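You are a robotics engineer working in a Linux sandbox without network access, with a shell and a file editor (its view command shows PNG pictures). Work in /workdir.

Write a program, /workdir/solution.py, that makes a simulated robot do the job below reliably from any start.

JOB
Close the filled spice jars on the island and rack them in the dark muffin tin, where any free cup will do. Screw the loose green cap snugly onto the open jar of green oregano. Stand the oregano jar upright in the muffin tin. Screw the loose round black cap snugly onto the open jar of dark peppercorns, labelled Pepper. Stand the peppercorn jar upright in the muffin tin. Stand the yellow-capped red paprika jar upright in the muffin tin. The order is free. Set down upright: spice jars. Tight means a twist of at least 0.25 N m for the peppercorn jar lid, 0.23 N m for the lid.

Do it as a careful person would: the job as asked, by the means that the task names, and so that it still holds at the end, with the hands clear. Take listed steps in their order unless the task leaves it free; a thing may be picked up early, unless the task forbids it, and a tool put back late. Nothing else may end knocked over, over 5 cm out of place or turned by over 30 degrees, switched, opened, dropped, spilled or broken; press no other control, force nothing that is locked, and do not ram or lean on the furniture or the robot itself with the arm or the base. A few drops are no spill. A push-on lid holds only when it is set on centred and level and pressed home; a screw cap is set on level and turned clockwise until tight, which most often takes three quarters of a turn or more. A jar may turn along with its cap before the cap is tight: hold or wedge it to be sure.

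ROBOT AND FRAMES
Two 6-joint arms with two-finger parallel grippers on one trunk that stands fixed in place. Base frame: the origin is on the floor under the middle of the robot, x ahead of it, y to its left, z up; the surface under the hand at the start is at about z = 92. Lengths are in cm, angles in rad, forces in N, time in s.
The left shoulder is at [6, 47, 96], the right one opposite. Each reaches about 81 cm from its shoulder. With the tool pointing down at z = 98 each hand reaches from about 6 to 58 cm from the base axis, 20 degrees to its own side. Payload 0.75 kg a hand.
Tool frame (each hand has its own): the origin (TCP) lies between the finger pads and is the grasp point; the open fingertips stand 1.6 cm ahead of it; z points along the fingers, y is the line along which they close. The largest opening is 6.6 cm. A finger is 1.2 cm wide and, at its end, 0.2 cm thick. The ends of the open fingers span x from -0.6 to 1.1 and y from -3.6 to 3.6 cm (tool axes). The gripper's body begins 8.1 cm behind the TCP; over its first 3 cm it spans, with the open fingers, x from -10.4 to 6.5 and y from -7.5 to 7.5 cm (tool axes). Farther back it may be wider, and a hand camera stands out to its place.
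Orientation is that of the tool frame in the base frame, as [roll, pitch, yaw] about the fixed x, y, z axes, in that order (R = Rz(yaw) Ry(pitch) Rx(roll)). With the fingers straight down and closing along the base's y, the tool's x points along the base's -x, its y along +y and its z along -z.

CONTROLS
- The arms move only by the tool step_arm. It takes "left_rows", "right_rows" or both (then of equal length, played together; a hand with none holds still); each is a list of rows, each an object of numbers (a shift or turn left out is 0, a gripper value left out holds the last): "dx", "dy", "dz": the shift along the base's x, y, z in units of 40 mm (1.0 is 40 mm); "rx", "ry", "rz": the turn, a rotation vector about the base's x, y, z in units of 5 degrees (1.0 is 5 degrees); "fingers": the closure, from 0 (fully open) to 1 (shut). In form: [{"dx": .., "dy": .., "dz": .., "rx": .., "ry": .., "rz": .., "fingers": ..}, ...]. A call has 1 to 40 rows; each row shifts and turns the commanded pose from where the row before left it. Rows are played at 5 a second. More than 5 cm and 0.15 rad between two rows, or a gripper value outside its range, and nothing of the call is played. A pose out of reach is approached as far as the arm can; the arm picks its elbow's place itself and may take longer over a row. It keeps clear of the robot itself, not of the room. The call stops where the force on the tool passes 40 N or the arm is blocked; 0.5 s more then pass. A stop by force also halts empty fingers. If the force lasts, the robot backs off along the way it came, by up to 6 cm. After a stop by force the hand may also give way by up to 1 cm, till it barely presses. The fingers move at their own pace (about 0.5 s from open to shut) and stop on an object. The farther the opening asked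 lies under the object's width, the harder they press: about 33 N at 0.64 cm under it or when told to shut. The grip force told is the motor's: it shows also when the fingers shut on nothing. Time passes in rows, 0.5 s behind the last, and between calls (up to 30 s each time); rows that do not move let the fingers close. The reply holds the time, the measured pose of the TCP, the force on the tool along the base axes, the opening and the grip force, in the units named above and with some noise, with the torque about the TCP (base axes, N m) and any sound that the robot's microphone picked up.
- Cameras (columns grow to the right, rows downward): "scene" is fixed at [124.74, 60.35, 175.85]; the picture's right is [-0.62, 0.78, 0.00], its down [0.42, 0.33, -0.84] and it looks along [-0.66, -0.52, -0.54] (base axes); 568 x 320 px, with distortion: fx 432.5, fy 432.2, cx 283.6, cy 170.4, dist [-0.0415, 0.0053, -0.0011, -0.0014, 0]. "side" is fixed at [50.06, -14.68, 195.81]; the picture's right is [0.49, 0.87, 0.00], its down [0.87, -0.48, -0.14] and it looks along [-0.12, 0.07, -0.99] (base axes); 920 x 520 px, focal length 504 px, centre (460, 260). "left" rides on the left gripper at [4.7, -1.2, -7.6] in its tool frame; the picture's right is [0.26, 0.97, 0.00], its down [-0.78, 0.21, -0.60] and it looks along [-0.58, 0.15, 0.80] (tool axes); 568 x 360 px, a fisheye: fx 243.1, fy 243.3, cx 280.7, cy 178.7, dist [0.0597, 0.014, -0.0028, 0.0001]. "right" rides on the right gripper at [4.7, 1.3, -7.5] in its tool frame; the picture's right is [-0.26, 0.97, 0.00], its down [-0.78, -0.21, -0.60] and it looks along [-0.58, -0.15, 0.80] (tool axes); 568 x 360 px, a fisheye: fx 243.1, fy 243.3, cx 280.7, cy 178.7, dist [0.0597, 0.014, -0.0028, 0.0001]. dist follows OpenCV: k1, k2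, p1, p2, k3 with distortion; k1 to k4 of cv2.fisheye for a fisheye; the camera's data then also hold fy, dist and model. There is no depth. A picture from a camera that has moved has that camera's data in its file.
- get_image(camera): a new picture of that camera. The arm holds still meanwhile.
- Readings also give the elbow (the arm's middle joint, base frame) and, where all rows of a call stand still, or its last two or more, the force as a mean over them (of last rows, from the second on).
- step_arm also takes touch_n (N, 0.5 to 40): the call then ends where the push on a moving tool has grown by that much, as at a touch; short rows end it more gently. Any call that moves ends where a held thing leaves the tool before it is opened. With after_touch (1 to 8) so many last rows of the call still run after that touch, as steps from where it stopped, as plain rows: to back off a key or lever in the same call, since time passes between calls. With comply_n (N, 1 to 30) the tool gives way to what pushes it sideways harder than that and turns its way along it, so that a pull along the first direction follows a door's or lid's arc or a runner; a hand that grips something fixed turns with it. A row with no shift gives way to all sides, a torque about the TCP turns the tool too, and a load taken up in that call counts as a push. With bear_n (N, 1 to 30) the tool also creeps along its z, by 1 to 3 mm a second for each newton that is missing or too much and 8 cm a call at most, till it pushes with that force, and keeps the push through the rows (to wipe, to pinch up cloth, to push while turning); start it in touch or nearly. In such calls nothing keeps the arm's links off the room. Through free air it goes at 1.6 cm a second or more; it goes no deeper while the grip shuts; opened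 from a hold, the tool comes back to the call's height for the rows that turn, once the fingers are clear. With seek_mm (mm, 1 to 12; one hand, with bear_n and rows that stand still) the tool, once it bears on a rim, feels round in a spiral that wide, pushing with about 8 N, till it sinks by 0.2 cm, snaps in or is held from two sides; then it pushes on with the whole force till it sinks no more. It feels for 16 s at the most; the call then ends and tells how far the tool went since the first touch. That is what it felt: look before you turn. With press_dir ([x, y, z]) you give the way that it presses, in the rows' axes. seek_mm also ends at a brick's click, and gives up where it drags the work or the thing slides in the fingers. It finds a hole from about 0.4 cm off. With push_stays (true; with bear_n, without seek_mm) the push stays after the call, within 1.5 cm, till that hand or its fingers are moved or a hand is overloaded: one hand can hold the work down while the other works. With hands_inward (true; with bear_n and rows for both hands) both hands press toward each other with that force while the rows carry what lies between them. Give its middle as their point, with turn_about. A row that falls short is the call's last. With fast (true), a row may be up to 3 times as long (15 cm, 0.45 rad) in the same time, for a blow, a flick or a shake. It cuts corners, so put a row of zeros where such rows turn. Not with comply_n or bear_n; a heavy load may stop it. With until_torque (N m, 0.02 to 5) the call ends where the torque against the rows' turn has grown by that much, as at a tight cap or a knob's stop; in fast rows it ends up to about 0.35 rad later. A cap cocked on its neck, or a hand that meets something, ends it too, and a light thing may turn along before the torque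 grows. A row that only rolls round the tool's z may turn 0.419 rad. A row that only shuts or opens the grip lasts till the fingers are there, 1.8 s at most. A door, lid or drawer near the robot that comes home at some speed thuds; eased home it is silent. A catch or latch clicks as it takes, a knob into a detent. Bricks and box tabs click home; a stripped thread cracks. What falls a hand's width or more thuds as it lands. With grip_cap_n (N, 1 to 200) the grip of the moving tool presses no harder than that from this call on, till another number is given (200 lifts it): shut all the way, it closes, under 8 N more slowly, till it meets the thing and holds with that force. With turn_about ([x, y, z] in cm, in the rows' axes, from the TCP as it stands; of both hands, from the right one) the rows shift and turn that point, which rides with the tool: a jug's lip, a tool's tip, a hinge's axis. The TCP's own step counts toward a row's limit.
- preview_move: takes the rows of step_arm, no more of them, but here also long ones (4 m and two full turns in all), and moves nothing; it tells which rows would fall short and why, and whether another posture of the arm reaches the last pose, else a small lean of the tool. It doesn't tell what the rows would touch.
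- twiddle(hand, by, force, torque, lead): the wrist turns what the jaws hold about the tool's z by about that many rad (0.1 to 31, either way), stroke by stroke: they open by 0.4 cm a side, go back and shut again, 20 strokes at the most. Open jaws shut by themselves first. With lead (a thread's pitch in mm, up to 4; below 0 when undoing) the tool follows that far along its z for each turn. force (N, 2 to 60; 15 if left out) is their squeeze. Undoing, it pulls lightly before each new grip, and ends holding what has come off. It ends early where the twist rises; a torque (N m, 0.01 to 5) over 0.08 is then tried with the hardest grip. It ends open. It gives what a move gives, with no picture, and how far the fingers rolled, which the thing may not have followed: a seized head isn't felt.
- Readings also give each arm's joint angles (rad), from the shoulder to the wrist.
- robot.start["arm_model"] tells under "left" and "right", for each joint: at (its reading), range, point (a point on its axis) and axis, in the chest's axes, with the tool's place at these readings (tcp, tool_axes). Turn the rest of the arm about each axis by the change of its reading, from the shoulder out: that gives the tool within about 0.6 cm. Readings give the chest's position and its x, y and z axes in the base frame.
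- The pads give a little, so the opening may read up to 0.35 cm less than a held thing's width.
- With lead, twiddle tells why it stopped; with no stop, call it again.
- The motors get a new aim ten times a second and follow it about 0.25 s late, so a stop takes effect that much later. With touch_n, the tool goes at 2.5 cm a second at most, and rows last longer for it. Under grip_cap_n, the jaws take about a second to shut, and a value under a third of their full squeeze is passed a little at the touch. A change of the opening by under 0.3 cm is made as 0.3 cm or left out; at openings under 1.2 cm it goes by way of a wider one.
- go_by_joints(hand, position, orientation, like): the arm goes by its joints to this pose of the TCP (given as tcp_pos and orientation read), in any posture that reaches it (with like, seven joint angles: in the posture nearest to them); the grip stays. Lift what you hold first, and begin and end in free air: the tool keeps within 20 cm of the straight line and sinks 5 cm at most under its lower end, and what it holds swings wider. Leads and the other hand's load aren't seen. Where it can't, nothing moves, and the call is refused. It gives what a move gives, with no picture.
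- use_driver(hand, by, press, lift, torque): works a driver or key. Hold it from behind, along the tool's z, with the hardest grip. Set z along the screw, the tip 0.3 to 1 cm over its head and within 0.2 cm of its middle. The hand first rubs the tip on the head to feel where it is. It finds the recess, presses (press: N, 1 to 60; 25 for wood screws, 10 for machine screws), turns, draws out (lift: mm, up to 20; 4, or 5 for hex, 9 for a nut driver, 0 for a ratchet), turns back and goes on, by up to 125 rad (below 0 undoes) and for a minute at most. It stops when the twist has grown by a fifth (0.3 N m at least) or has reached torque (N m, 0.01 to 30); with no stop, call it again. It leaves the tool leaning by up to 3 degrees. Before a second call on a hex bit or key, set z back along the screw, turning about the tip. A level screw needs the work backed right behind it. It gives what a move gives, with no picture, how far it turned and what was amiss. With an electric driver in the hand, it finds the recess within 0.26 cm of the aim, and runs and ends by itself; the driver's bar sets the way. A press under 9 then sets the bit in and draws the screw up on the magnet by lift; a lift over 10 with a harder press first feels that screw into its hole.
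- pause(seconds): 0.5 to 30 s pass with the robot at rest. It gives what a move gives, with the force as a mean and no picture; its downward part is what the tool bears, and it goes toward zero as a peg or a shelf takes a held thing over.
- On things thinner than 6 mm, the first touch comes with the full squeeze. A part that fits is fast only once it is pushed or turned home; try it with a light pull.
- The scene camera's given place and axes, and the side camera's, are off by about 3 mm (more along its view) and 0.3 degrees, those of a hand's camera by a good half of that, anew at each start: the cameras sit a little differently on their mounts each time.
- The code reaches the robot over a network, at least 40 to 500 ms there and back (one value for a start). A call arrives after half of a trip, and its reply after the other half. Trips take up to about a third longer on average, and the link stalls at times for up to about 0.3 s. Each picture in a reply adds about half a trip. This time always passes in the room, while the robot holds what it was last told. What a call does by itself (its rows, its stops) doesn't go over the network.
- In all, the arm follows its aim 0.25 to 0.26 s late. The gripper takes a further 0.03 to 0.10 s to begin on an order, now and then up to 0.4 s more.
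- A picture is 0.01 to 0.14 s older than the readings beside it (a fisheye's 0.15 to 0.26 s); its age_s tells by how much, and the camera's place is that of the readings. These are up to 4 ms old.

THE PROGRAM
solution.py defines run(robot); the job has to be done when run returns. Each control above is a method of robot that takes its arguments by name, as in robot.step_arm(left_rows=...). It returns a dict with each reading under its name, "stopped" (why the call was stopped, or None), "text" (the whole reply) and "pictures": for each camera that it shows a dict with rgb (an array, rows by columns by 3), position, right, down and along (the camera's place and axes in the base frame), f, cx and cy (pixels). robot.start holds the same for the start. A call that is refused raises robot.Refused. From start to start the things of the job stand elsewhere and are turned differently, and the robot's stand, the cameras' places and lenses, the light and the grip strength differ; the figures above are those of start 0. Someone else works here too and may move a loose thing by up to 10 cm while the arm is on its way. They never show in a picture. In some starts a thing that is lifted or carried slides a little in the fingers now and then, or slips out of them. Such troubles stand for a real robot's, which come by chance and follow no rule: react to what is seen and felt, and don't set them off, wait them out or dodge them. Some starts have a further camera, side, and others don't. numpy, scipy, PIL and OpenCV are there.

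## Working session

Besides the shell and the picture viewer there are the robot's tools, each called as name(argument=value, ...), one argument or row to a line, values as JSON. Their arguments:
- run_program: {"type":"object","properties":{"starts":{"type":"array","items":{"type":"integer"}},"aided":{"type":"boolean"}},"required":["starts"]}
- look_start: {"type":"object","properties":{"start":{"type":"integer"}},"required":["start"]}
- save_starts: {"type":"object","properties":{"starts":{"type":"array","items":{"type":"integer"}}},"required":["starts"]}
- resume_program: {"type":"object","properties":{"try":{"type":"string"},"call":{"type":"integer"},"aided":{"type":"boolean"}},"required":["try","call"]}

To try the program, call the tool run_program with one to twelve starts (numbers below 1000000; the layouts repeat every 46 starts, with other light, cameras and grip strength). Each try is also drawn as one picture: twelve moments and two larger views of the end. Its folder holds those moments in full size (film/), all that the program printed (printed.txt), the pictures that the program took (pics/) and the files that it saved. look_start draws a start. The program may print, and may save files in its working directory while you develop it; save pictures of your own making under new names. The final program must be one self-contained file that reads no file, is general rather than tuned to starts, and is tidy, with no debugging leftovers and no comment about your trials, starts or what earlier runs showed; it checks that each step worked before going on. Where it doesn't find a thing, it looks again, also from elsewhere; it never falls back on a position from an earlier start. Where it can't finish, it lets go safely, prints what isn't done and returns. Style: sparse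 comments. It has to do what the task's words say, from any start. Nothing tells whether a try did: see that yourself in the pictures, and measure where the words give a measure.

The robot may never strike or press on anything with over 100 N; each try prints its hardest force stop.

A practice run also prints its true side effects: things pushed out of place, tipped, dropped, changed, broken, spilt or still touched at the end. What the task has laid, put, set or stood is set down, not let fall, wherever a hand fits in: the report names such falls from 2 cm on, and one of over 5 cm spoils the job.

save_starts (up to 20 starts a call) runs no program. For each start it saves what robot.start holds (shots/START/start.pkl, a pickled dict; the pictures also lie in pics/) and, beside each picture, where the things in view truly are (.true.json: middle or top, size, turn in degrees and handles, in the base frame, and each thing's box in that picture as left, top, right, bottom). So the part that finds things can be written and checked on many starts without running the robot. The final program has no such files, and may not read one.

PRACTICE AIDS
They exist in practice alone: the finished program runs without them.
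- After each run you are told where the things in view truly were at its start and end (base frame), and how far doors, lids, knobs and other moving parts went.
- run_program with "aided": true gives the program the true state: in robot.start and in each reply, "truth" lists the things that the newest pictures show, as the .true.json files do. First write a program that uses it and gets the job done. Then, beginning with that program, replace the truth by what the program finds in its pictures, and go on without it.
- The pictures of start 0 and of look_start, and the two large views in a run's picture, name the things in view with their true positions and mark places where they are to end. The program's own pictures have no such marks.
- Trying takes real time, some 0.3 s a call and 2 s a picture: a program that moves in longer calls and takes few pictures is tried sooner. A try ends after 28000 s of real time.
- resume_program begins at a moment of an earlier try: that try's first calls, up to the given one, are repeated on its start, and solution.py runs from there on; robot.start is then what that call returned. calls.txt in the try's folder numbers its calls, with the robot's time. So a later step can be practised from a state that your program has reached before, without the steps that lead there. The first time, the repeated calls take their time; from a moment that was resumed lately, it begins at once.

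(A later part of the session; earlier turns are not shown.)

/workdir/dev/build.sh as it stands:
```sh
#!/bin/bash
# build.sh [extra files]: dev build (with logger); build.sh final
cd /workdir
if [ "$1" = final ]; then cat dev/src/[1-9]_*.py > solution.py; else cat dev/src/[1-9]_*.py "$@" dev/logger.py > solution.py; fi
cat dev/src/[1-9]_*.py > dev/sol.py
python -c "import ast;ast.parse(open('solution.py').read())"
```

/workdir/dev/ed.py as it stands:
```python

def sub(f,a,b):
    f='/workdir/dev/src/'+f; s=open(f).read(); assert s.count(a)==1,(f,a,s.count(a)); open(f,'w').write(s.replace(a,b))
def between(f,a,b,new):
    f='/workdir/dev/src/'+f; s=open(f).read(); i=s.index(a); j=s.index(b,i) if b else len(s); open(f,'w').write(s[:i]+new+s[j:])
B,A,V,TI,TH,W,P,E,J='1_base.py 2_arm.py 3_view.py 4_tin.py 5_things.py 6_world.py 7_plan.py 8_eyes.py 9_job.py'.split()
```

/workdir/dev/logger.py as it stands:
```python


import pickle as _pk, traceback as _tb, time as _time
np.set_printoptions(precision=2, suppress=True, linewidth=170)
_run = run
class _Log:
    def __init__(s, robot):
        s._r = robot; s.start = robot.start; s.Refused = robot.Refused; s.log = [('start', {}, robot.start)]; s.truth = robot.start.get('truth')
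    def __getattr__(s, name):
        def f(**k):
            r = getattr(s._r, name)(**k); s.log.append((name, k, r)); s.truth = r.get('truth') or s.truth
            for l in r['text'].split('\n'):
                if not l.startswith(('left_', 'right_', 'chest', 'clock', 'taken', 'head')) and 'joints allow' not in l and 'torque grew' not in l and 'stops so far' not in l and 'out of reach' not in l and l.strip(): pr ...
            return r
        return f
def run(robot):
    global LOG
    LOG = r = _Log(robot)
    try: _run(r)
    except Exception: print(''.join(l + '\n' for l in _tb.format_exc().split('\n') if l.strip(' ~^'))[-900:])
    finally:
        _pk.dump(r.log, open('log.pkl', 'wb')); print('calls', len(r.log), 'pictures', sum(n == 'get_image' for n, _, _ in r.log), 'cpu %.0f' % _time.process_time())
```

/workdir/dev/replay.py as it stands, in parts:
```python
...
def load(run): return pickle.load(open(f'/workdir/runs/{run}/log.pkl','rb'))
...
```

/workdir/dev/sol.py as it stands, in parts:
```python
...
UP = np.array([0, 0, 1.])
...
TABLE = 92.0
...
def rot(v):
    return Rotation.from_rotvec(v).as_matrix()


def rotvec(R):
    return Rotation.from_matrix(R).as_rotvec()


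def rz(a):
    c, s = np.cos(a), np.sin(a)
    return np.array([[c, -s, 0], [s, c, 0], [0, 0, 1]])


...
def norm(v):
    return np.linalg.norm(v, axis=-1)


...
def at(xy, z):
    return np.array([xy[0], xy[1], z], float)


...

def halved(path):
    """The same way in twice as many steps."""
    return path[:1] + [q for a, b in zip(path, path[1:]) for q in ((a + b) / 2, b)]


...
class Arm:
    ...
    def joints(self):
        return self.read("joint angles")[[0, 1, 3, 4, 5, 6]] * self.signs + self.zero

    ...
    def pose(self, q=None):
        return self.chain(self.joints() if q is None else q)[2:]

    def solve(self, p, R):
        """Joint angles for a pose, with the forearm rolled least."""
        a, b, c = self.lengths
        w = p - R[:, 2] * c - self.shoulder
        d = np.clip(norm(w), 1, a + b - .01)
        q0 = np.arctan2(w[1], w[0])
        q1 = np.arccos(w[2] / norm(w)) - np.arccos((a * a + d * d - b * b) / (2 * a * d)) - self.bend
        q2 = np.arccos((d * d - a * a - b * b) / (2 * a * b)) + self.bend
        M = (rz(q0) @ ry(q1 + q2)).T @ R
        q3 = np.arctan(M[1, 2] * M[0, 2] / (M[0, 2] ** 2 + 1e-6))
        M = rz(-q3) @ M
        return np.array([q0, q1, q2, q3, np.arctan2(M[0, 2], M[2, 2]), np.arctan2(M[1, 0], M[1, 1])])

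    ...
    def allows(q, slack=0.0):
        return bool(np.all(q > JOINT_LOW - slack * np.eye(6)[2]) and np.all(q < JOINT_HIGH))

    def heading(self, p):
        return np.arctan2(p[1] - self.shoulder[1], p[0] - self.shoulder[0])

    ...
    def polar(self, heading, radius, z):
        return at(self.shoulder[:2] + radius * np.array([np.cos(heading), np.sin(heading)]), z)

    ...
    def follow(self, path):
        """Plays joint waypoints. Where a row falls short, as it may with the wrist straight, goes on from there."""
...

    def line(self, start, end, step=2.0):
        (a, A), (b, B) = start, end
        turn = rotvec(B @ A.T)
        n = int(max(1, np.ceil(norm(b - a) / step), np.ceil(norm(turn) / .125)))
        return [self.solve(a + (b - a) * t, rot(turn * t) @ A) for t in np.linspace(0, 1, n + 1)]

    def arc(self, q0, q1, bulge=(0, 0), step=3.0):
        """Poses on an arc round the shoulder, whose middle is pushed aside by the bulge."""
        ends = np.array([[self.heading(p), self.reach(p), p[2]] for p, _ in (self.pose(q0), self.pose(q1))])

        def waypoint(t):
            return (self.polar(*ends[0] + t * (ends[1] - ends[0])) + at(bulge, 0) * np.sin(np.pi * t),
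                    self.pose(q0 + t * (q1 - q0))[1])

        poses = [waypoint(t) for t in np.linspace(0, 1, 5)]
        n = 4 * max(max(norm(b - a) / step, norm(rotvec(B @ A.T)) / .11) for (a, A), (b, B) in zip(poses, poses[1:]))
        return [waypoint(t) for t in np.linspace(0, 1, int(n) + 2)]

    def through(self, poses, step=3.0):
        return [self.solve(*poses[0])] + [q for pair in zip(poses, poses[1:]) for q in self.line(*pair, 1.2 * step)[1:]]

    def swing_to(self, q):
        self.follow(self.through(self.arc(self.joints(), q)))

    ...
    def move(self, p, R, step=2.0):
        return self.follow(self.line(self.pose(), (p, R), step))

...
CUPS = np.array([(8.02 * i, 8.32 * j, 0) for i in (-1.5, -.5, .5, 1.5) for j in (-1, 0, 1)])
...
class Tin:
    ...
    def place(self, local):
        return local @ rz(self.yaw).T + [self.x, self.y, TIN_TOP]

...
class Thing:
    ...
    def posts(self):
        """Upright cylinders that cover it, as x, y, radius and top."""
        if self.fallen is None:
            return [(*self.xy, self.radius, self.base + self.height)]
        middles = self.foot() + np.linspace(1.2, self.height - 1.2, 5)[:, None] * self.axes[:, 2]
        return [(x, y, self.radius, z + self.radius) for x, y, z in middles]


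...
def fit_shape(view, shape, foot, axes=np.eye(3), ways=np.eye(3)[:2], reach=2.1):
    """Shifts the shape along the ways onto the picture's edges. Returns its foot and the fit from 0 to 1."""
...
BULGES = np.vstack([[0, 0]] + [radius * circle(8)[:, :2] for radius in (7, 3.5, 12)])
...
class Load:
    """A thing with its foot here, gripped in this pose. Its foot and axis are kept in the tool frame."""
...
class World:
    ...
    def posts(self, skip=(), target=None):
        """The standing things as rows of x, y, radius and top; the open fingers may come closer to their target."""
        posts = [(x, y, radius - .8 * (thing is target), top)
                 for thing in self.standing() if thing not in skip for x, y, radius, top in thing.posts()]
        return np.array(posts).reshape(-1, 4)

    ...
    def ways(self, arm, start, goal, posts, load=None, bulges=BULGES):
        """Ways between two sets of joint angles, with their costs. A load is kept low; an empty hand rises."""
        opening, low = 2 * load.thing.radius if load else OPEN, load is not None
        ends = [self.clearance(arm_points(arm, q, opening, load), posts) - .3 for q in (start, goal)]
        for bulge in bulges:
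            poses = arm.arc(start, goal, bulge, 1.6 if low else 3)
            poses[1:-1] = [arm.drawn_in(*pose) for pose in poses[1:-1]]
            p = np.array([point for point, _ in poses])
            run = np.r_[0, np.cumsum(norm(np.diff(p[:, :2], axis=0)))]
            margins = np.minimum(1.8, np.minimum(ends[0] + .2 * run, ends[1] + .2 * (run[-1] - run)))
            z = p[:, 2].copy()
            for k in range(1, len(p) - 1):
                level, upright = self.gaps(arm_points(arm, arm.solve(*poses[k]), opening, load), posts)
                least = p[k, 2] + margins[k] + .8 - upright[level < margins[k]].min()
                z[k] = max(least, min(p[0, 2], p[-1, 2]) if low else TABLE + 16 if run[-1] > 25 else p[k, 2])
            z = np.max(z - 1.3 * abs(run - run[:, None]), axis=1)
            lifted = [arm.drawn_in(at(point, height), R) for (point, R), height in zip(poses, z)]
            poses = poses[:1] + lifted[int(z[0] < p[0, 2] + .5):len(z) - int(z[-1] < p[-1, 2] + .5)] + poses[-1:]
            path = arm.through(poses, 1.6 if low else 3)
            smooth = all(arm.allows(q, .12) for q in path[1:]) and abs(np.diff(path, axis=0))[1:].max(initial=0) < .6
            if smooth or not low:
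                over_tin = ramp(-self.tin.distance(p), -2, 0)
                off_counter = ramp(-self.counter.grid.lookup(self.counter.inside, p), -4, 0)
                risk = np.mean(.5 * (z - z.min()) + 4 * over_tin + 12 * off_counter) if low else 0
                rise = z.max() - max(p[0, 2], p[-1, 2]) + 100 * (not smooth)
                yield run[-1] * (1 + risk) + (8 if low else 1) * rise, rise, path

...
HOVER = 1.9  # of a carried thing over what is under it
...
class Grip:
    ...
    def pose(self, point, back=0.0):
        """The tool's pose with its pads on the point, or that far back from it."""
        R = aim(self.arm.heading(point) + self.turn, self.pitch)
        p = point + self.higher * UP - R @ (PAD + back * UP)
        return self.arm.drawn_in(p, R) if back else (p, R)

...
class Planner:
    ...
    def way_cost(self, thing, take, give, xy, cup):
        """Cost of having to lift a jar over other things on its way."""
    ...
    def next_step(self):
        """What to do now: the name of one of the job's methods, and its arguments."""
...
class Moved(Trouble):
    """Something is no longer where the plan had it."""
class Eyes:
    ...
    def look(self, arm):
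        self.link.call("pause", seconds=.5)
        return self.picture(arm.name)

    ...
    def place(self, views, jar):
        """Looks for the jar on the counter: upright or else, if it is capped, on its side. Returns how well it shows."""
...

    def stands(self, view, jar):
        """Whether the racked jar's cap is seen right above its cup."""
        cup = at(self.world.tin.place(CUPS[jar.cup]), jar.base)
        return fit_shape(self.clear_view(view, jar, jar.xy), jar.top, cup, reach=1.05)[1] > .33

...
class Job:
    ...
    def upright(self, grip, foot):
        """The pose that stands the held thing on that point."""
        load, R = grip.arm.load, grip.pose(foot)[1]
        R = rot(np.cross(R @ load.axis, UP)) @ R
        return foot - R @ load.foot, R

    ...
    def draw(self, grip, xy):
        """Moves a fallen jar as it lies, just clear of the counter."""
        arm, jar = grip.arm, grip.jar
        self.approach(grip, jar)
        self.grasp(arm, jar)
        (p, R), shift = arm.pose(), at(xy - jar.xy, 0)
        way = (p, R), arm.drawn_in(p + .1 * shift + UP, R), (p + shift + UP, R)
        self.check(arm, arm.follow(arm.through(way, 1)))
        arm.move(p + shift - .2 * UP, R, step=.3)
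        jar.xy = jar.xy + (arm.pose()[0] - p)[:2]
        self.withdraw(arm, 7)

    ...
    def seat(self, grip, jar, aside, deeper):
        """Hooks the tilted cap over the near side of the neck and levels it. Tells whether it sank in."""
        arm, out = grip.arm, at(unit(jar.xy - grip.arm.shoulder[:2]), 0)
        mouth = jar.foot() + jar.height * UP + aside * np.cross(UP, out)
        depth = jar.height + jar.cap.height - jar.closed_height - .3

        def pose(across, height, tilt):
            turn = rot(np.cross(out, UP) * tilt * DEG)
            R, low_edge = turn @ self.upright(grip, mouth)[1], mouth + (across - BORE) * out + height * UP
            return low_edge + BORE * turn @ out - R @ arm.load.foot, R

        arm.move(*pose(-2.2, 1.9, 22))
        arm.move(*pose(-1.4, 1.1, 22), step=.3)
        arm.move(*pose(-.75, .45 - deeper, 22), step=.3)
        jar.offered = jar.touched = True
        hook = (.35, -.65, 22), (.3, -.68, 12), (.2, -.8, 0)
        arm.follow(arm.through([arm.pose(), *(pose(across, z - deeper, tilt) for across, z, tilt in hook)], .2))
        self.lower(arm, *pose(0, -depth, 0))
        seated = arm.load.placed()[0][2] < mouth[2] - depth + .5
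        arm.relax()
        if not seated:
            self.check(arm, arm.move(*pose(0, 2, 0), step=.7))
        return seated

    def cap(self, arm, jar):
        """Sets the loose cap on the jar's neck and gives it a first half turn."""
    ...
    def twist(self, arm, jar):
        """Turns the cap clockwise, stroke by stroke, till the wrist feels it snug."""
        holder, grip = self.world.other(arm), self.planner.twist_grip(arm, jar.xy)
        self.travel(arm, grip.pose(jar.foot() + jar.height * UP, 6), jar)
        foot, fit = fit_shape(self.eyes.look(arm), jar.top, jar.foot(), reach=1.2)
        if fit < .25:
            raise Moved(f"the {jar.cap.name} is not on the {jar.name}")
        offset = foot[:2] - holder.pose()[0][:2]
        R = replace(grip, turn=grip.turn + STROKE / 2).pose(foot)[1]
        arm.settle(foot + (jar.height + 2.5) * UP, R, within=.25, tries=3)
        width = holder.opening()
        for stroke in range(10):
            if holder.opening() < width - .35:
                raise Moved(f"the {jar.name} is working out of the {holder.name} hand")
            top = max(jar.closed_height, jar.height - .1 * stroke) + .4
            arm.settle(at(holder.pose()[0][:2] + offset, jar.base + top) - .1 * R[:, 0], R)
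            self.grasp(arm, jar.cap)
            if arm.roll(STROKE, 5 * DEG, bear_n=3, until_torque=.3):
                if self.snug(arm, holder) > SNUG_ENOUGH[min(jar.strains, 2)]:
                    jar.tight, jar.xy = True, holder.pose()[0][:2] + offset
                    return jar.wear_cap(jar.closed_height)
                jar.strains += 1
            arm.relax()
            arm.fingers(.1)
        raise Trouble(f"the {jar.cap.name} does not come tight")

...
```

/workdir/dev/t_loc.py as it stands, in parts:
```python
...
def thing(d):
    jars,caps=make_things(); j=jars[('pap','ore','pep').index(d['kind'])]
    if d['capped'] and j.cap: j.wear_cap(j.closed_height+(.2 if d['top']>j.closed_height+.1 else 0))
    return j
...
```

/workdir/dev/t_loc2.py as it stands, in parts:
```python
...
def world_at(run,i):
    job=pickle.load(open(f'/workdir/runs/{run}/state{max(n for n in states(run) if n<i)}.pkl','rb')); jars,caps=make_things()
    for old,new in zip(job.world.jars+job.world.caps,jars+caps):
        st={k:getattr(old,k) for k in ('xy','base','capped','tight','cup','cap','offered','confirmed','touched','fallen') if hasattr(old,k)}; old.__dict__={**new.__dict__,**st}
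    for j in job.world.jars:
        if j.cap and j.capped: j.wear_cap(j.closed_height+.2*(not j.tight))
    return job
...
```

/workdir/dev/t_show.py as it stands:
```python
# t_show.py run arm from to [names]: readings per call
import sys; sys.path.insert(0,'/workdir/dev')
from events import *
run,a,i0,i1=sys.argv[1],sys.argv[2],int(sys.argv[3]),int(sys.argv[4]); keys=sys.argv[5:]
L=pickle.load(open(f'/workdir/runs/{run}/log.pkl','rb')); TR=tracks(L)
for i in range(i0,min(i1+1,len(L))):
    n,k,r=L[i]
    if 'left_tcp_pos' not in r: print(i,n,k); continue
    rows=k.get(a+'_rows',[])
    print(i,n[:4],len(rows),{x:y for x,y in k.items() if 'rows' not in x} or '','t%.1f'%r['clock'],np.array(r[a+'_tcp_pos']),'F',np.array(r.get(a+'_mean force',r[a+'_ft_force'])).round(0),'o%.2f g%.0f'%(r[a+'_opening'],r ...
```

View /tmp/m1.png

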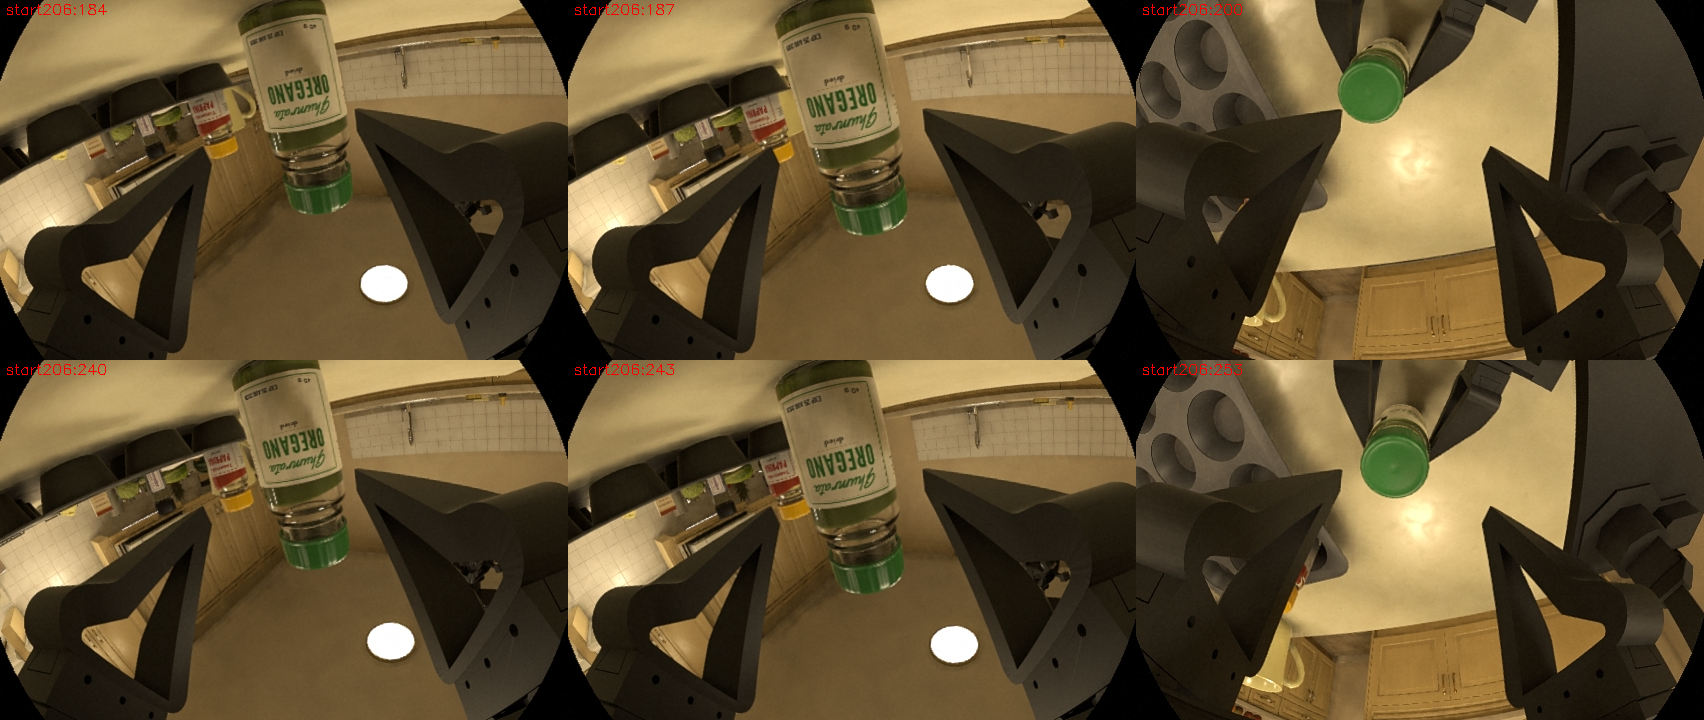

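```bash
cd /workdir/dev; cat > /tmp/t23.py <<'EOF'
import sys; sys.path.insert(0,'/workdir/dev')
from t_loc2 import *
run=sys.argv[1]; i=int(sys.argv[2])
job=world_at(run,i); W=job.world; P=job.planner
t0=time.time(); act,plan=P.next_step(); print(act,plan.thing.name,plan.take.arm.name,np.degrees([plan.take.pitch,plan.take.turn,plan.give.turn]),plan.xy,plan.cup,plan.cost,time.time()-t0)
print('way cost',P.way_cost(plan.thing,plan.take,plan.give,plan.xy,plan.cup))
L=load(run); arm=plan.take.arm; thing=plan.thing
g=max(k for k in range(i) if L[k][0]=='step_arm' and any(r.get('fingers')==1 for r in L[k][1].get(arm.name+'_rows',[])))
job.link.last=L[g][2]; arm.load=Load(thing,plan.take,thing.foot(),arm.pose())
job.link.last=next(L[j][2] for j in range(i,0,-1) if 'left_tcp_pos' in L[j][2])
foot=W.tin.place(CUPS[plan.cup])+HOVER*UP if plan.cup is not None else at(plan.xy,TABLE+HOVER)
goal=arm.solve(*job.upright(plan.give,foot)); print(np.degrees(arm.joints()),np.degrees(goal))
orig=arm.through
def th(poses,step):
    path=orig(poses,step); print(len(path),all(arm.allows(q,.12) for q in path[1:]),abs(np.diff(path,axis=0))[1:].max(0),np.degrees(np.array(path)[:,4]).round(0)[[0,len(path)//2,-1]]); return path
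arm.through=th
print([(round(c),round(r,1)) for c,r,_ in W.ways(arm,arm.joints(),goal,W.posts(),arm.load,BULGES[:9])])
EOF
(ulimit -v 2500000; timeout 250 python3 /tmp/t23.py 038_start228 67); grep -n "no free" /workdir/runs/0[23]*/printed.txt | cut -c1-200 | tail
```

```text
carry paprika jar right [26.  0.  0.] [58.85 -1.2 ] 2 1.6987597389637368 0.2726705074310303
way cost 0
[ 30.67  15.35 104.52   4.11  -3.53  -3.72] [40.83 36.13 64.43  0.85 15.74 -0.56]
14 True [0.02 0.04 0.07 0.87 0.04 0.87] [-4.  7. 16.]
20 True [0.02 0.05 0.08 2.29 0.07 2.29] [-4. 16. 16.]
24 True [0.01 0.04 0.08 1.46 0.05 1.46] [-4. 17. 16.]
25 True [0.03 0.03 0.06 2.46 0.12 2.46] [-4. 14. 16.]
22 True [0.03 0.03 0.05 2.8  0.18 2.8 ] [-4. 10. 16.]
19 True [0.03 0.06 0.11 2.58 0.18 2.58] [-4. -5. 16.]
24 True [0.01 0.06 0.11 1.83 0.07 1.83] [-4. -4. 16.]
26 True [0.02 0.04 0.08 3.04 0.23 3.04] [-4. -7. 16.]
24 True [0.03 0.02 0.04 2.97 0.17 2.98] [-4. 10. 16.]
[]
/workdir/runs/028_start12/printed.txt:21:!#124 While letting go: no free way for the right arm.
/workdir/runs/028_start12/printed.txt:22:!#124 While letting go: no free way for the right arm.
/workdir/runs/028_start5/printed.txt:3:!#72 Setback: no free way for the right arm.
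/workdir/runs/029_start12/printed.txt:9:| T spijar(44.6,14.2,94.2 y-158 t90) pepjar(44.9,3.9,98.1 y93 t0) spijar(53.7,-6.6,97.4 y155 t0) #305 pepR48>38,-12 | T spijar(44.6,14.2,94.2 y-158 t90) pepjar(
/workdir/runs/029_start5/printed.txt:5:| T spijar(42.9,20.7,94.2 y-169 t90) pepjar(40.0,-2.5,98.1 y134 t0) spijar(53.9,21.2,97.4 y108 t0) UP(42,20 y285 t0)#254 oreL14>42,20 ~0.4 #291 oreL60>34,22 #319
/workdir/runs/031_start1/printed.txt:5:#458 oreL26=8 !#472 Setback: no free way for the left arm.
/workdir/runs/037_start218/printed.txt:1:#51 papR60>36,2 #90 papL60=8 #153 Clore S #181 oreL60>38,22 #222 Tlore #267 oreL60=11 #325 pepL60>42,18 #358 Clpep S #387 Tlpep #440 pepL26=2 !#455 Setback: no
/workdir/runs/038_start228/printed.txt:1:#51 papR26=2 !#67 Setback: no free way for the right arm.
/workdir/runs/038_start228/printed.txt:2:#98 papR26=2 !#115 Setback: no free way for the right arm.
/workdir/runs/038_start228/printed.txt:3:#140 papR26=2 !#159 Setback: no free way for the right arm.
```

```bash
cd /workdir/dev; python3 t_show.py 038_start229 left 68 118 | grep -v get_image | cut -c1-150; python3 - <<'EOF'
import pickle,numpy as np
L=pickle.load(open('/workdir/runs/038_start229/log.pkl','rb'))
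for i in (69,71,74,77,80,83,86,89,92,94,96,98,100,103,106,108,111,112):
    r=L[i][2]
    if 'left_tcp_pos' in r: print(i,np.degrees(r['left_joint angles']).round(0), r['stopped'])
EOF
```

```text
68 step 1  t123.7 [48.  -8.  97.3] F [-17.  22.  -2.] o6.61 g0
69 step 2  t124.9 [48.1 -8.  97.3] F [-16.  20.  -1.] o4.03 g22
71 step 3  t126.5 [48.1 -8.2 98.7] F [ -5.   7. -10.] o4.03 g22
74 step 8  t129.9 [ 49.4  -7.7 102.5] F [-20.  22.  -8.] o4.03 g22
77 step 8  t132.9 [ 51.5  -4.8 103.8] F [ -1.  -0. -12.] o4.03 g22
80 step 4  t135.3 [ 51.8  -2.8 107.1] F [ 6. -5.  4.] o4.03 g22
83 step 4  t137.6 [ 52.8  -1.2 106.2] F [ 16. -16.   3.] o4.03 g22
86 step 4  t140.0 [ 54.1   0.7 106.4] F [ 7. -5. -3.] o4.03 g22
89 step 4  t142.2 [ 55.6   2.7 106.2] F [ 13. -10.  -3.] o4.03 g22
92 step 4  t144.3 [ 56.7   4.6 107.7] F [ 28. -18.   4.] o4.03 g22
94 step 4  t146.1 [ 58.2   7.2 108.1] F [ 0. -1.  0.] o4.03 g22
96 step 4  t147.8 [ 59.6   7.9 106. ] F [ 5. -4.  7.] o4.03 g22
98 step 4  t149.5 [ 61.2   8.9 103.8] F [-32.  13.  -7.] o4.03 g21
100 step 4  t151.3 [ 62.5  11.5 103.7] F [ 26. -10.   3.] o4.03 g22
103 paus 0 {'seconds': 0.5} t153.1 [ 62.5  11.5 103.6] F [ 25. -10.   3.] o4.03 g22
105 step 1  t154.3 [ 62.4  11.7 102.3] F [ 29. -10.   4.] o4.03 g22
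106 step 4  t155.8 [ 62.5  11.8 100.7] F [ 30. -11.   1.] o4.03 g22
108 step 2  t157.8 [62.5 11.8 99.9] F [29. -9.  1.] o4.03 g22
110 step 3  t159.3 [62.4 11.8 99.1] F [-24.   7.  -2.] o4.03 g22
111 step 3  t160.6 [62.6 11.7 98.9] F [-9.  3.  3.] o4.03 g22
112 step 3  t161.8 [62.8 11.7 98.9] F [16. -4. 11.] o4.01 g22
114 step 2  t163.9 [62.8 11.7 98.9] F [-1. -1. -2.] o4.01 g22
115 step 2  t165.2 [62.9 12.  99. ] F [-14.   4.  -5.] o6.61 g0
116 step 8  t167.5 [ 60.9  18.3 104.4] F [26. -8.  2.] o6.61 g0
117 paus 0 {'seconds': 0.5} t168.6 [ 60.9  18.3 104.3] F [27. -8.  1.] o6.61 g0
69 [52. 41.  0. 60.  5. 28. -2.] None
71 [52. 41.  0. 57.  5. 31. -2.] None
74 [50. 42.  0. 47.  8. 41. -5.] None
77 [ 46.  44.   0.  38.  12.  53. -11.] None
80 [ 44.  40.   0.  40.  15.  55. -15.] stopped in row 4 (left hand): the force on the tool passed its limit at 40 N (the readings are from after the stop); the commanded pose is now the measured one
83 [ 41.  40.   0.  41.  19.  56. -20.] None
86 [ 38.  40.   0.  41.  23.  58. -26.] None
89 [ 35.  40.   0.  41.  27.  59. -31.] None
92 [ 32.  39.   0.  41.  33.  61. -38.] None
94 [ 28.  40.   0.  41.  38.  63. -44.] None
96 [ 26.  42.   0.  41.  41.  61. -50.] None
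98 [ 24.  45.   0.  40.  44.  61. -54.] None
100 [ 20.  45.   0.  42.  50.  62. -64.] None
103 [ 20.  45.   0.  42.  50.  62. -64.] None
106 [ 20.  45.   0.  48.  52.  59. -68.] None
108 [ 20.  45.   0.  50.  53.  57. -69.] None
111 [ 20.  45.   0.  51.  54.  56. -71.] None
112 [ 20.  45.   0.  52.  56.  55. -73.] None
```

```bash
cd /workdir/dev; grep -n "\.line(\|\.through(\|\.arc(" src/*.py; python3 - <<'EOF'
import sys; sys.path.insert(0,'/workdir/dev')
from ed import *
sub(A,'''    def solve(self, p, R):
        """Joint angles for a pose, with the forearm rolled least."""''','''    def solve(self, p, R, ease=1e-6):
        """Joint angles for a pose, with the forearm rolled least. Ease spares it the swing past a straight wrist."""''')
sub(A,'(M[0, 2] ** 2 + 1e-6))','(M[0, 2] ** 2 + ease))')
between(A,'    def line(self, start, end, step=2.0):','    def arc(','')
sub(A,'''def halved(path):''','''def line(start, end, step):
    """Poses on the straight way from one pose to another, without the first."""
    (a, A), (b, B) = start, end
    turn = rotvec(B @ A.T)
    n = int(max(1, np.ceil(norm(b - a) / step), np.ceil(norm(turn) / .125)))
    return [(a + (b - a) * t, rot(turn * t) @ A) for t in np.arange(1, n + 1) / n]


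def halved(path):''')
sub(A,'''            return (self.polar(*ends[0] + t * (ends[1] - ends[0])) + at(bulge, 0) * np.sin(np.pi * t),
                    self.pose(q0 + t * (q1 - q0))[1])
''','''            p = self.polar(*ends[0] + t * (ends[1] - ends[0])) + at(bulge, 0) * np.sin(np.pi * t)
            plain, R = self.pose(q0 + t * (q1 - q0))
            return p, rz(self.heading(p) - self.heading(plain)) @ R
''')
between(A,'    def through(self, poses, step=3.0):','    def swing_to(','''    def through(self, poses, step=3.6):
        """Joint waypoints along the poses."""
        between = [pose for pair in zip(poses, poses[1:]) for pose in line(*pair, step)][:-1]
        return [self.solve(*poses[0]), *(self.solve(*pose, ease=2e-3) for pose in between), self.solve(*poses[-1])]

''')
sub(A,'return self.follow(self.line(self.pose(), (p, R), step))','return self.follow(self.through([self.pose(), (p, R)], step))')
sub(W,'path = arm.through(poses, 1.6 if low else 3)','path = arm.through(poses, 1.92 if low else 3.6)')
sub(J,'arm.through(way, 1)','arm.through(way, 1.2)')
sub(J,'for across, z, tilt in hook)], .2))','for across, z, tilt in hook)], .24))')
sub(J,'''        foot, fit = fit_shape(self.eyes.look(arm), jar.top, jar.foot(), reach=1.2)
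        if fit < .25:
            raise Moved(f"the {jar.cap.name} is not on the {jar.name}")
''','''        foot = self.eyes.find_cap(self.eyes.look(arm), jar)
''')
sub(E,'''    def stands(self, view, jar):''','''    def find_cap(self, view, jar):
        """The foot of a held jar, going by its cap as seen from above."""
        for reach in (1.2, 2.4):
            foot, fit = fit_shape(view, jar.top, jar.foot(), reach=reach)
            if fit > .25:
                return foot
        raise Moved(f"the {jar.cap.name} is not seen on the {jar.name}")

    def stands(self, view, jar):''')
EOF
cat src/[1-9]_*.py > sol.py; for a in "038_start228 67" "038_start228 115" "038_start228 159" "037_start218 455" "031_start1 472"; do (ulimit -v 2500000; timeout 250 python3 /tmp/t23.py $a | cut -c1-150); done
```

```text
src/2_arm.py:172:        return [self.solve(*poses[0])] + [q for pair in zip(poses, poses[1:]) for q in self.line(*pair, 1.2 * step)[1:]]
src/2_arm.py:175:        self.follow(self.through(self.arc(self.joints(), q)))
src/2_arm.py:196:        return self.follow(self.line(self.pose(), (p, R), step))
src/6_world.py:138:            poses = arm.arc(start, goal, bulge, 1.6 if low else 3)
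src/6_world.py:151:            path = arm.through(poses, 1.6 if low else 3)
src/9_job.py:221:        self.check(arm, arm.follow(arm.through(way, 1)))
src/9_job.py:264:        arm.follow(arm.through([arm.pose(), *(pose(across, z - deeper, tilt) for across, z, tilt in hook)], .2))
carry paprika jar right [26.  0.  0.] [58.85 -1.2 ] 2 1.6987597389637368 0.24082279205322266
way cost 0
[ 30.67  15.35 104.52   4.11  -3.53  -3.72] [40.83 36.13 64.43  0.85 15.74 -0.56]
14 True [0.02 0.04 0.07 0.03 0.05 0.03] [-4.  7. 16.]
20 True [0.02 0.05 0.08 0.03 0.06 0.03] [-4. 16. 16.]
24 True [0.01 0.04 0.08 0.02 0.05 0.02] [-4. 17. 16.]
25 True [0.02 0.03 0.06 0.02 0.04 0.02] [-4. 12. 16.]
22 True [0.03 0.03 0.05 0.01 0.03 0.01] [-4.  6. 16.]
19 True [0.02 0.06 0.11 0.08 0.05 0.08] [-4. -1. 16.]
24 True [0.01 0.06 0.11 0.08 0.05 0.08] [-4. -4. 16.]
26 True [0.02 0.04 0.08 0.03 0.04 0.03] [-4. -1. 16.]
24 True [0.02 0.02 0.04 0.01 0.04 0.01] [-4.  5. 16.]
[(56, np.float64(0.0)), (77, np.float64(0.0)), (96, np.float64(0.0)), (89, np.float64(0.0)), (85, np.float64(0.0)), (62, np.float64(0.0)), (46, np.flo
carry paprika jar right [26.  0.  0.] [58.86 -1.2 ] 2 1.6976551519478773 0.27010488510131836
way cost 0
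[ 30.55  15.92 103.54   3.02  -3.01  -3.03] [40.88 36.83 62.85  0.1  16.56 -0.13]
14 True [0.02 0.04 0.07 0.02 0.05 0.02] [-3.  8. 17.]
20 True [0.02 0.05 0.08 0.02 0.06 0.02] [-3. 16. 17.]
25 True [0.01 0.04 0.09 0.02 0.06 0.02] [-3. 18. 17.]
25 True [0.02 0.03 0.06 0.01 0.05 0.01] [-3. 13. 17.]
22 True [0.03 0.03 0.05 0.01 0.04 0.01] [-3.  7. 17.]
19 True [0.02 0.06 0.11 0.04 0.05 0.04] [-3.  0. 17.]
24 True [0.01 0.06 0.11 0.06 0.05 0.06] [-3. -3. 17.]
26 True [0.02 0.04 0.08 0.02 0.05 0.02] [-3. -1. 17.]
24 True [0.02 0.02 0.04 0.01 0.04 0.01] [-3.  6. 17.]
[(58, np.float64(0.0)), (80, np.float64(0.0)), (99, np.float64(0.0)), (91, np.float64(0.0)), (91, np.float64(0.0)), (65, np.float64(0.0)), (47, np.flo
carry paprika jar right [26.  0.  0.] [58.83 -1.22] 2 1.6968871451098266 0.23883295059204102
way cost 0
[ 30.55  15.35 104.52   8.75  -3.7   -8.02] [40.77 36.23 63.88  0.52 16.14 -0.57]
14 True [0.02 0.04 0.07 0.07 0.05 0.07] [-4.  7. 16.]
20 True [0.02 0.05 0.08 0.05 0.06 0.05] [-4. 16. 16.]
25 True [0.01 0.04 0.08 0.05 0.06 0.05] [-4. 17. 16.]
25 True [0.02 0.03 0.06 0.03 0.05 0.03] [-4. 12. 16.]
22 True [0.03 0.03 0.05 0.03 0.04 0.03] [-4.  6. 16.]
19 True [0.02 0.06 0.11 0.13 0.05 0.14] [-4. -0. 16.]
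25 True [0.01 0.06 0.1  0.14 0.06 0.14] [-4. -4. 16.]
26 True [0.02 0.04 0.08 0.05 0.05 0.06] [-4. -1. 16.]
24 True [0.02 0.02 0.04 0.03 0.04 0.03] [-4.  5. 16.]
[(57, np.float64(0.0)), (78, np.float64(0.0)), (98, np.float64(0.0)), (90, np.float64(0.0)), (89, np.float64(0.0)), (65, np.float64(0.0)), (48, np.flo
carry peppercorn jar left [26.  0.  0.] [65.62  4.82] 2 2.7965042965561135 0.06952810287475586
way cost 0
[-39.49  -5.77 131.59  -1.09  -9.09   0.81] [-35.6   44.48  47.86   0.8   23.7   -0.79]
21 True [0.   0.08 0.14 0.   0.07 0.  ] [-9.  0. 24.]
32 True [0.01 0.05 0.06 0.   0.04 0.  ] [-9.  9. 24.]
32 True [0.02 0.05 0.1  0.   0.07 0.  ] [-9. 13. 24.]
28 True [0.02 0.08 0.14 0.   0.07 0.  ] [-9. -1. 24.]
33 True [0.   0.08 0.15 0.01 0.07 0.01] [-9. -6. 24.]
33 True [0.01 0.08 0.14 0.01 0.07 0.01] [-9. -5. 24.]
28 True [0.01 0.06 0.12 0.   0.05 0.  ] [-9. -0. 24.]
28 True [0.01 0.05 0.07 0.   0.05 0.  ] [-9.  4. 24.]
32 True [0.   0.05 0.08 0.   0.06 0.  ] [-9. 11. 24.]
[(79, np.float64(0.0)), (134, np.float64(0.4)), (233, np.float64(8.3)), (97, np.float64(0.4)), (62, np.float64(0.0)), (59, np.float64(0.0)), (67, np.f
carry oregano jar left [26.  0.  0.] [70.99 19.97] 8 1.3259723670372363 0.1084749698638916
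way cost 0
[-32.94  15.8  104.61   1.48  -3.86  -1.73] [-22.74  37.68  61.65   0.74  16.64  -0.63]
15 True [0.01 0.04 0.08 0.01 0.04 0.01] [-4.  5. 17.]
26 True [0.02 0.04 0.06 0.01 0.04 0.01] [-4. 16. 17.]
25 True [0.02 0.03 0.04 0.01 0.03 0.01] [-4. 10. 17.]
19 True [0.03 0.05 0.09 0.03 0.05 0.03] [-4.  4. 17.]
23 True [0.01 0.06 0.11 0.05 0.06 0.05] [-4. -4. 17.]
27 True [0.01 0.05 0.1  0.04 0.04 0.04] [-4. -4. 17.]
27 True [0.02 0.03 0.06 0.01 0.03 0.01] [-4.  1. 17.]
21 True [0.02 0.04 0.06 0.01 0.05 0.01] [-4. 12. 17.]
24 True [0.01 0.05 0.07 0.01 0.04 0.01] [-4. 17. 17.]
[(59, np.float64(0.0)), (99, np.float64(0.0)), (94, np.float64(0.0)), (75, np.float64(0.0)), (52, np.float64(0.0)), (40, np.float64(0.0)), (49, np.flo
```

```bash
cd /workdir; cp -r dev/src dev/src_v9; dev/build.sh dev/trace.py; df -h /workdir | tail -1; du -sh runs
```

```text
/dev/vda        252G   29G   53G  35% /
24G	runs
```

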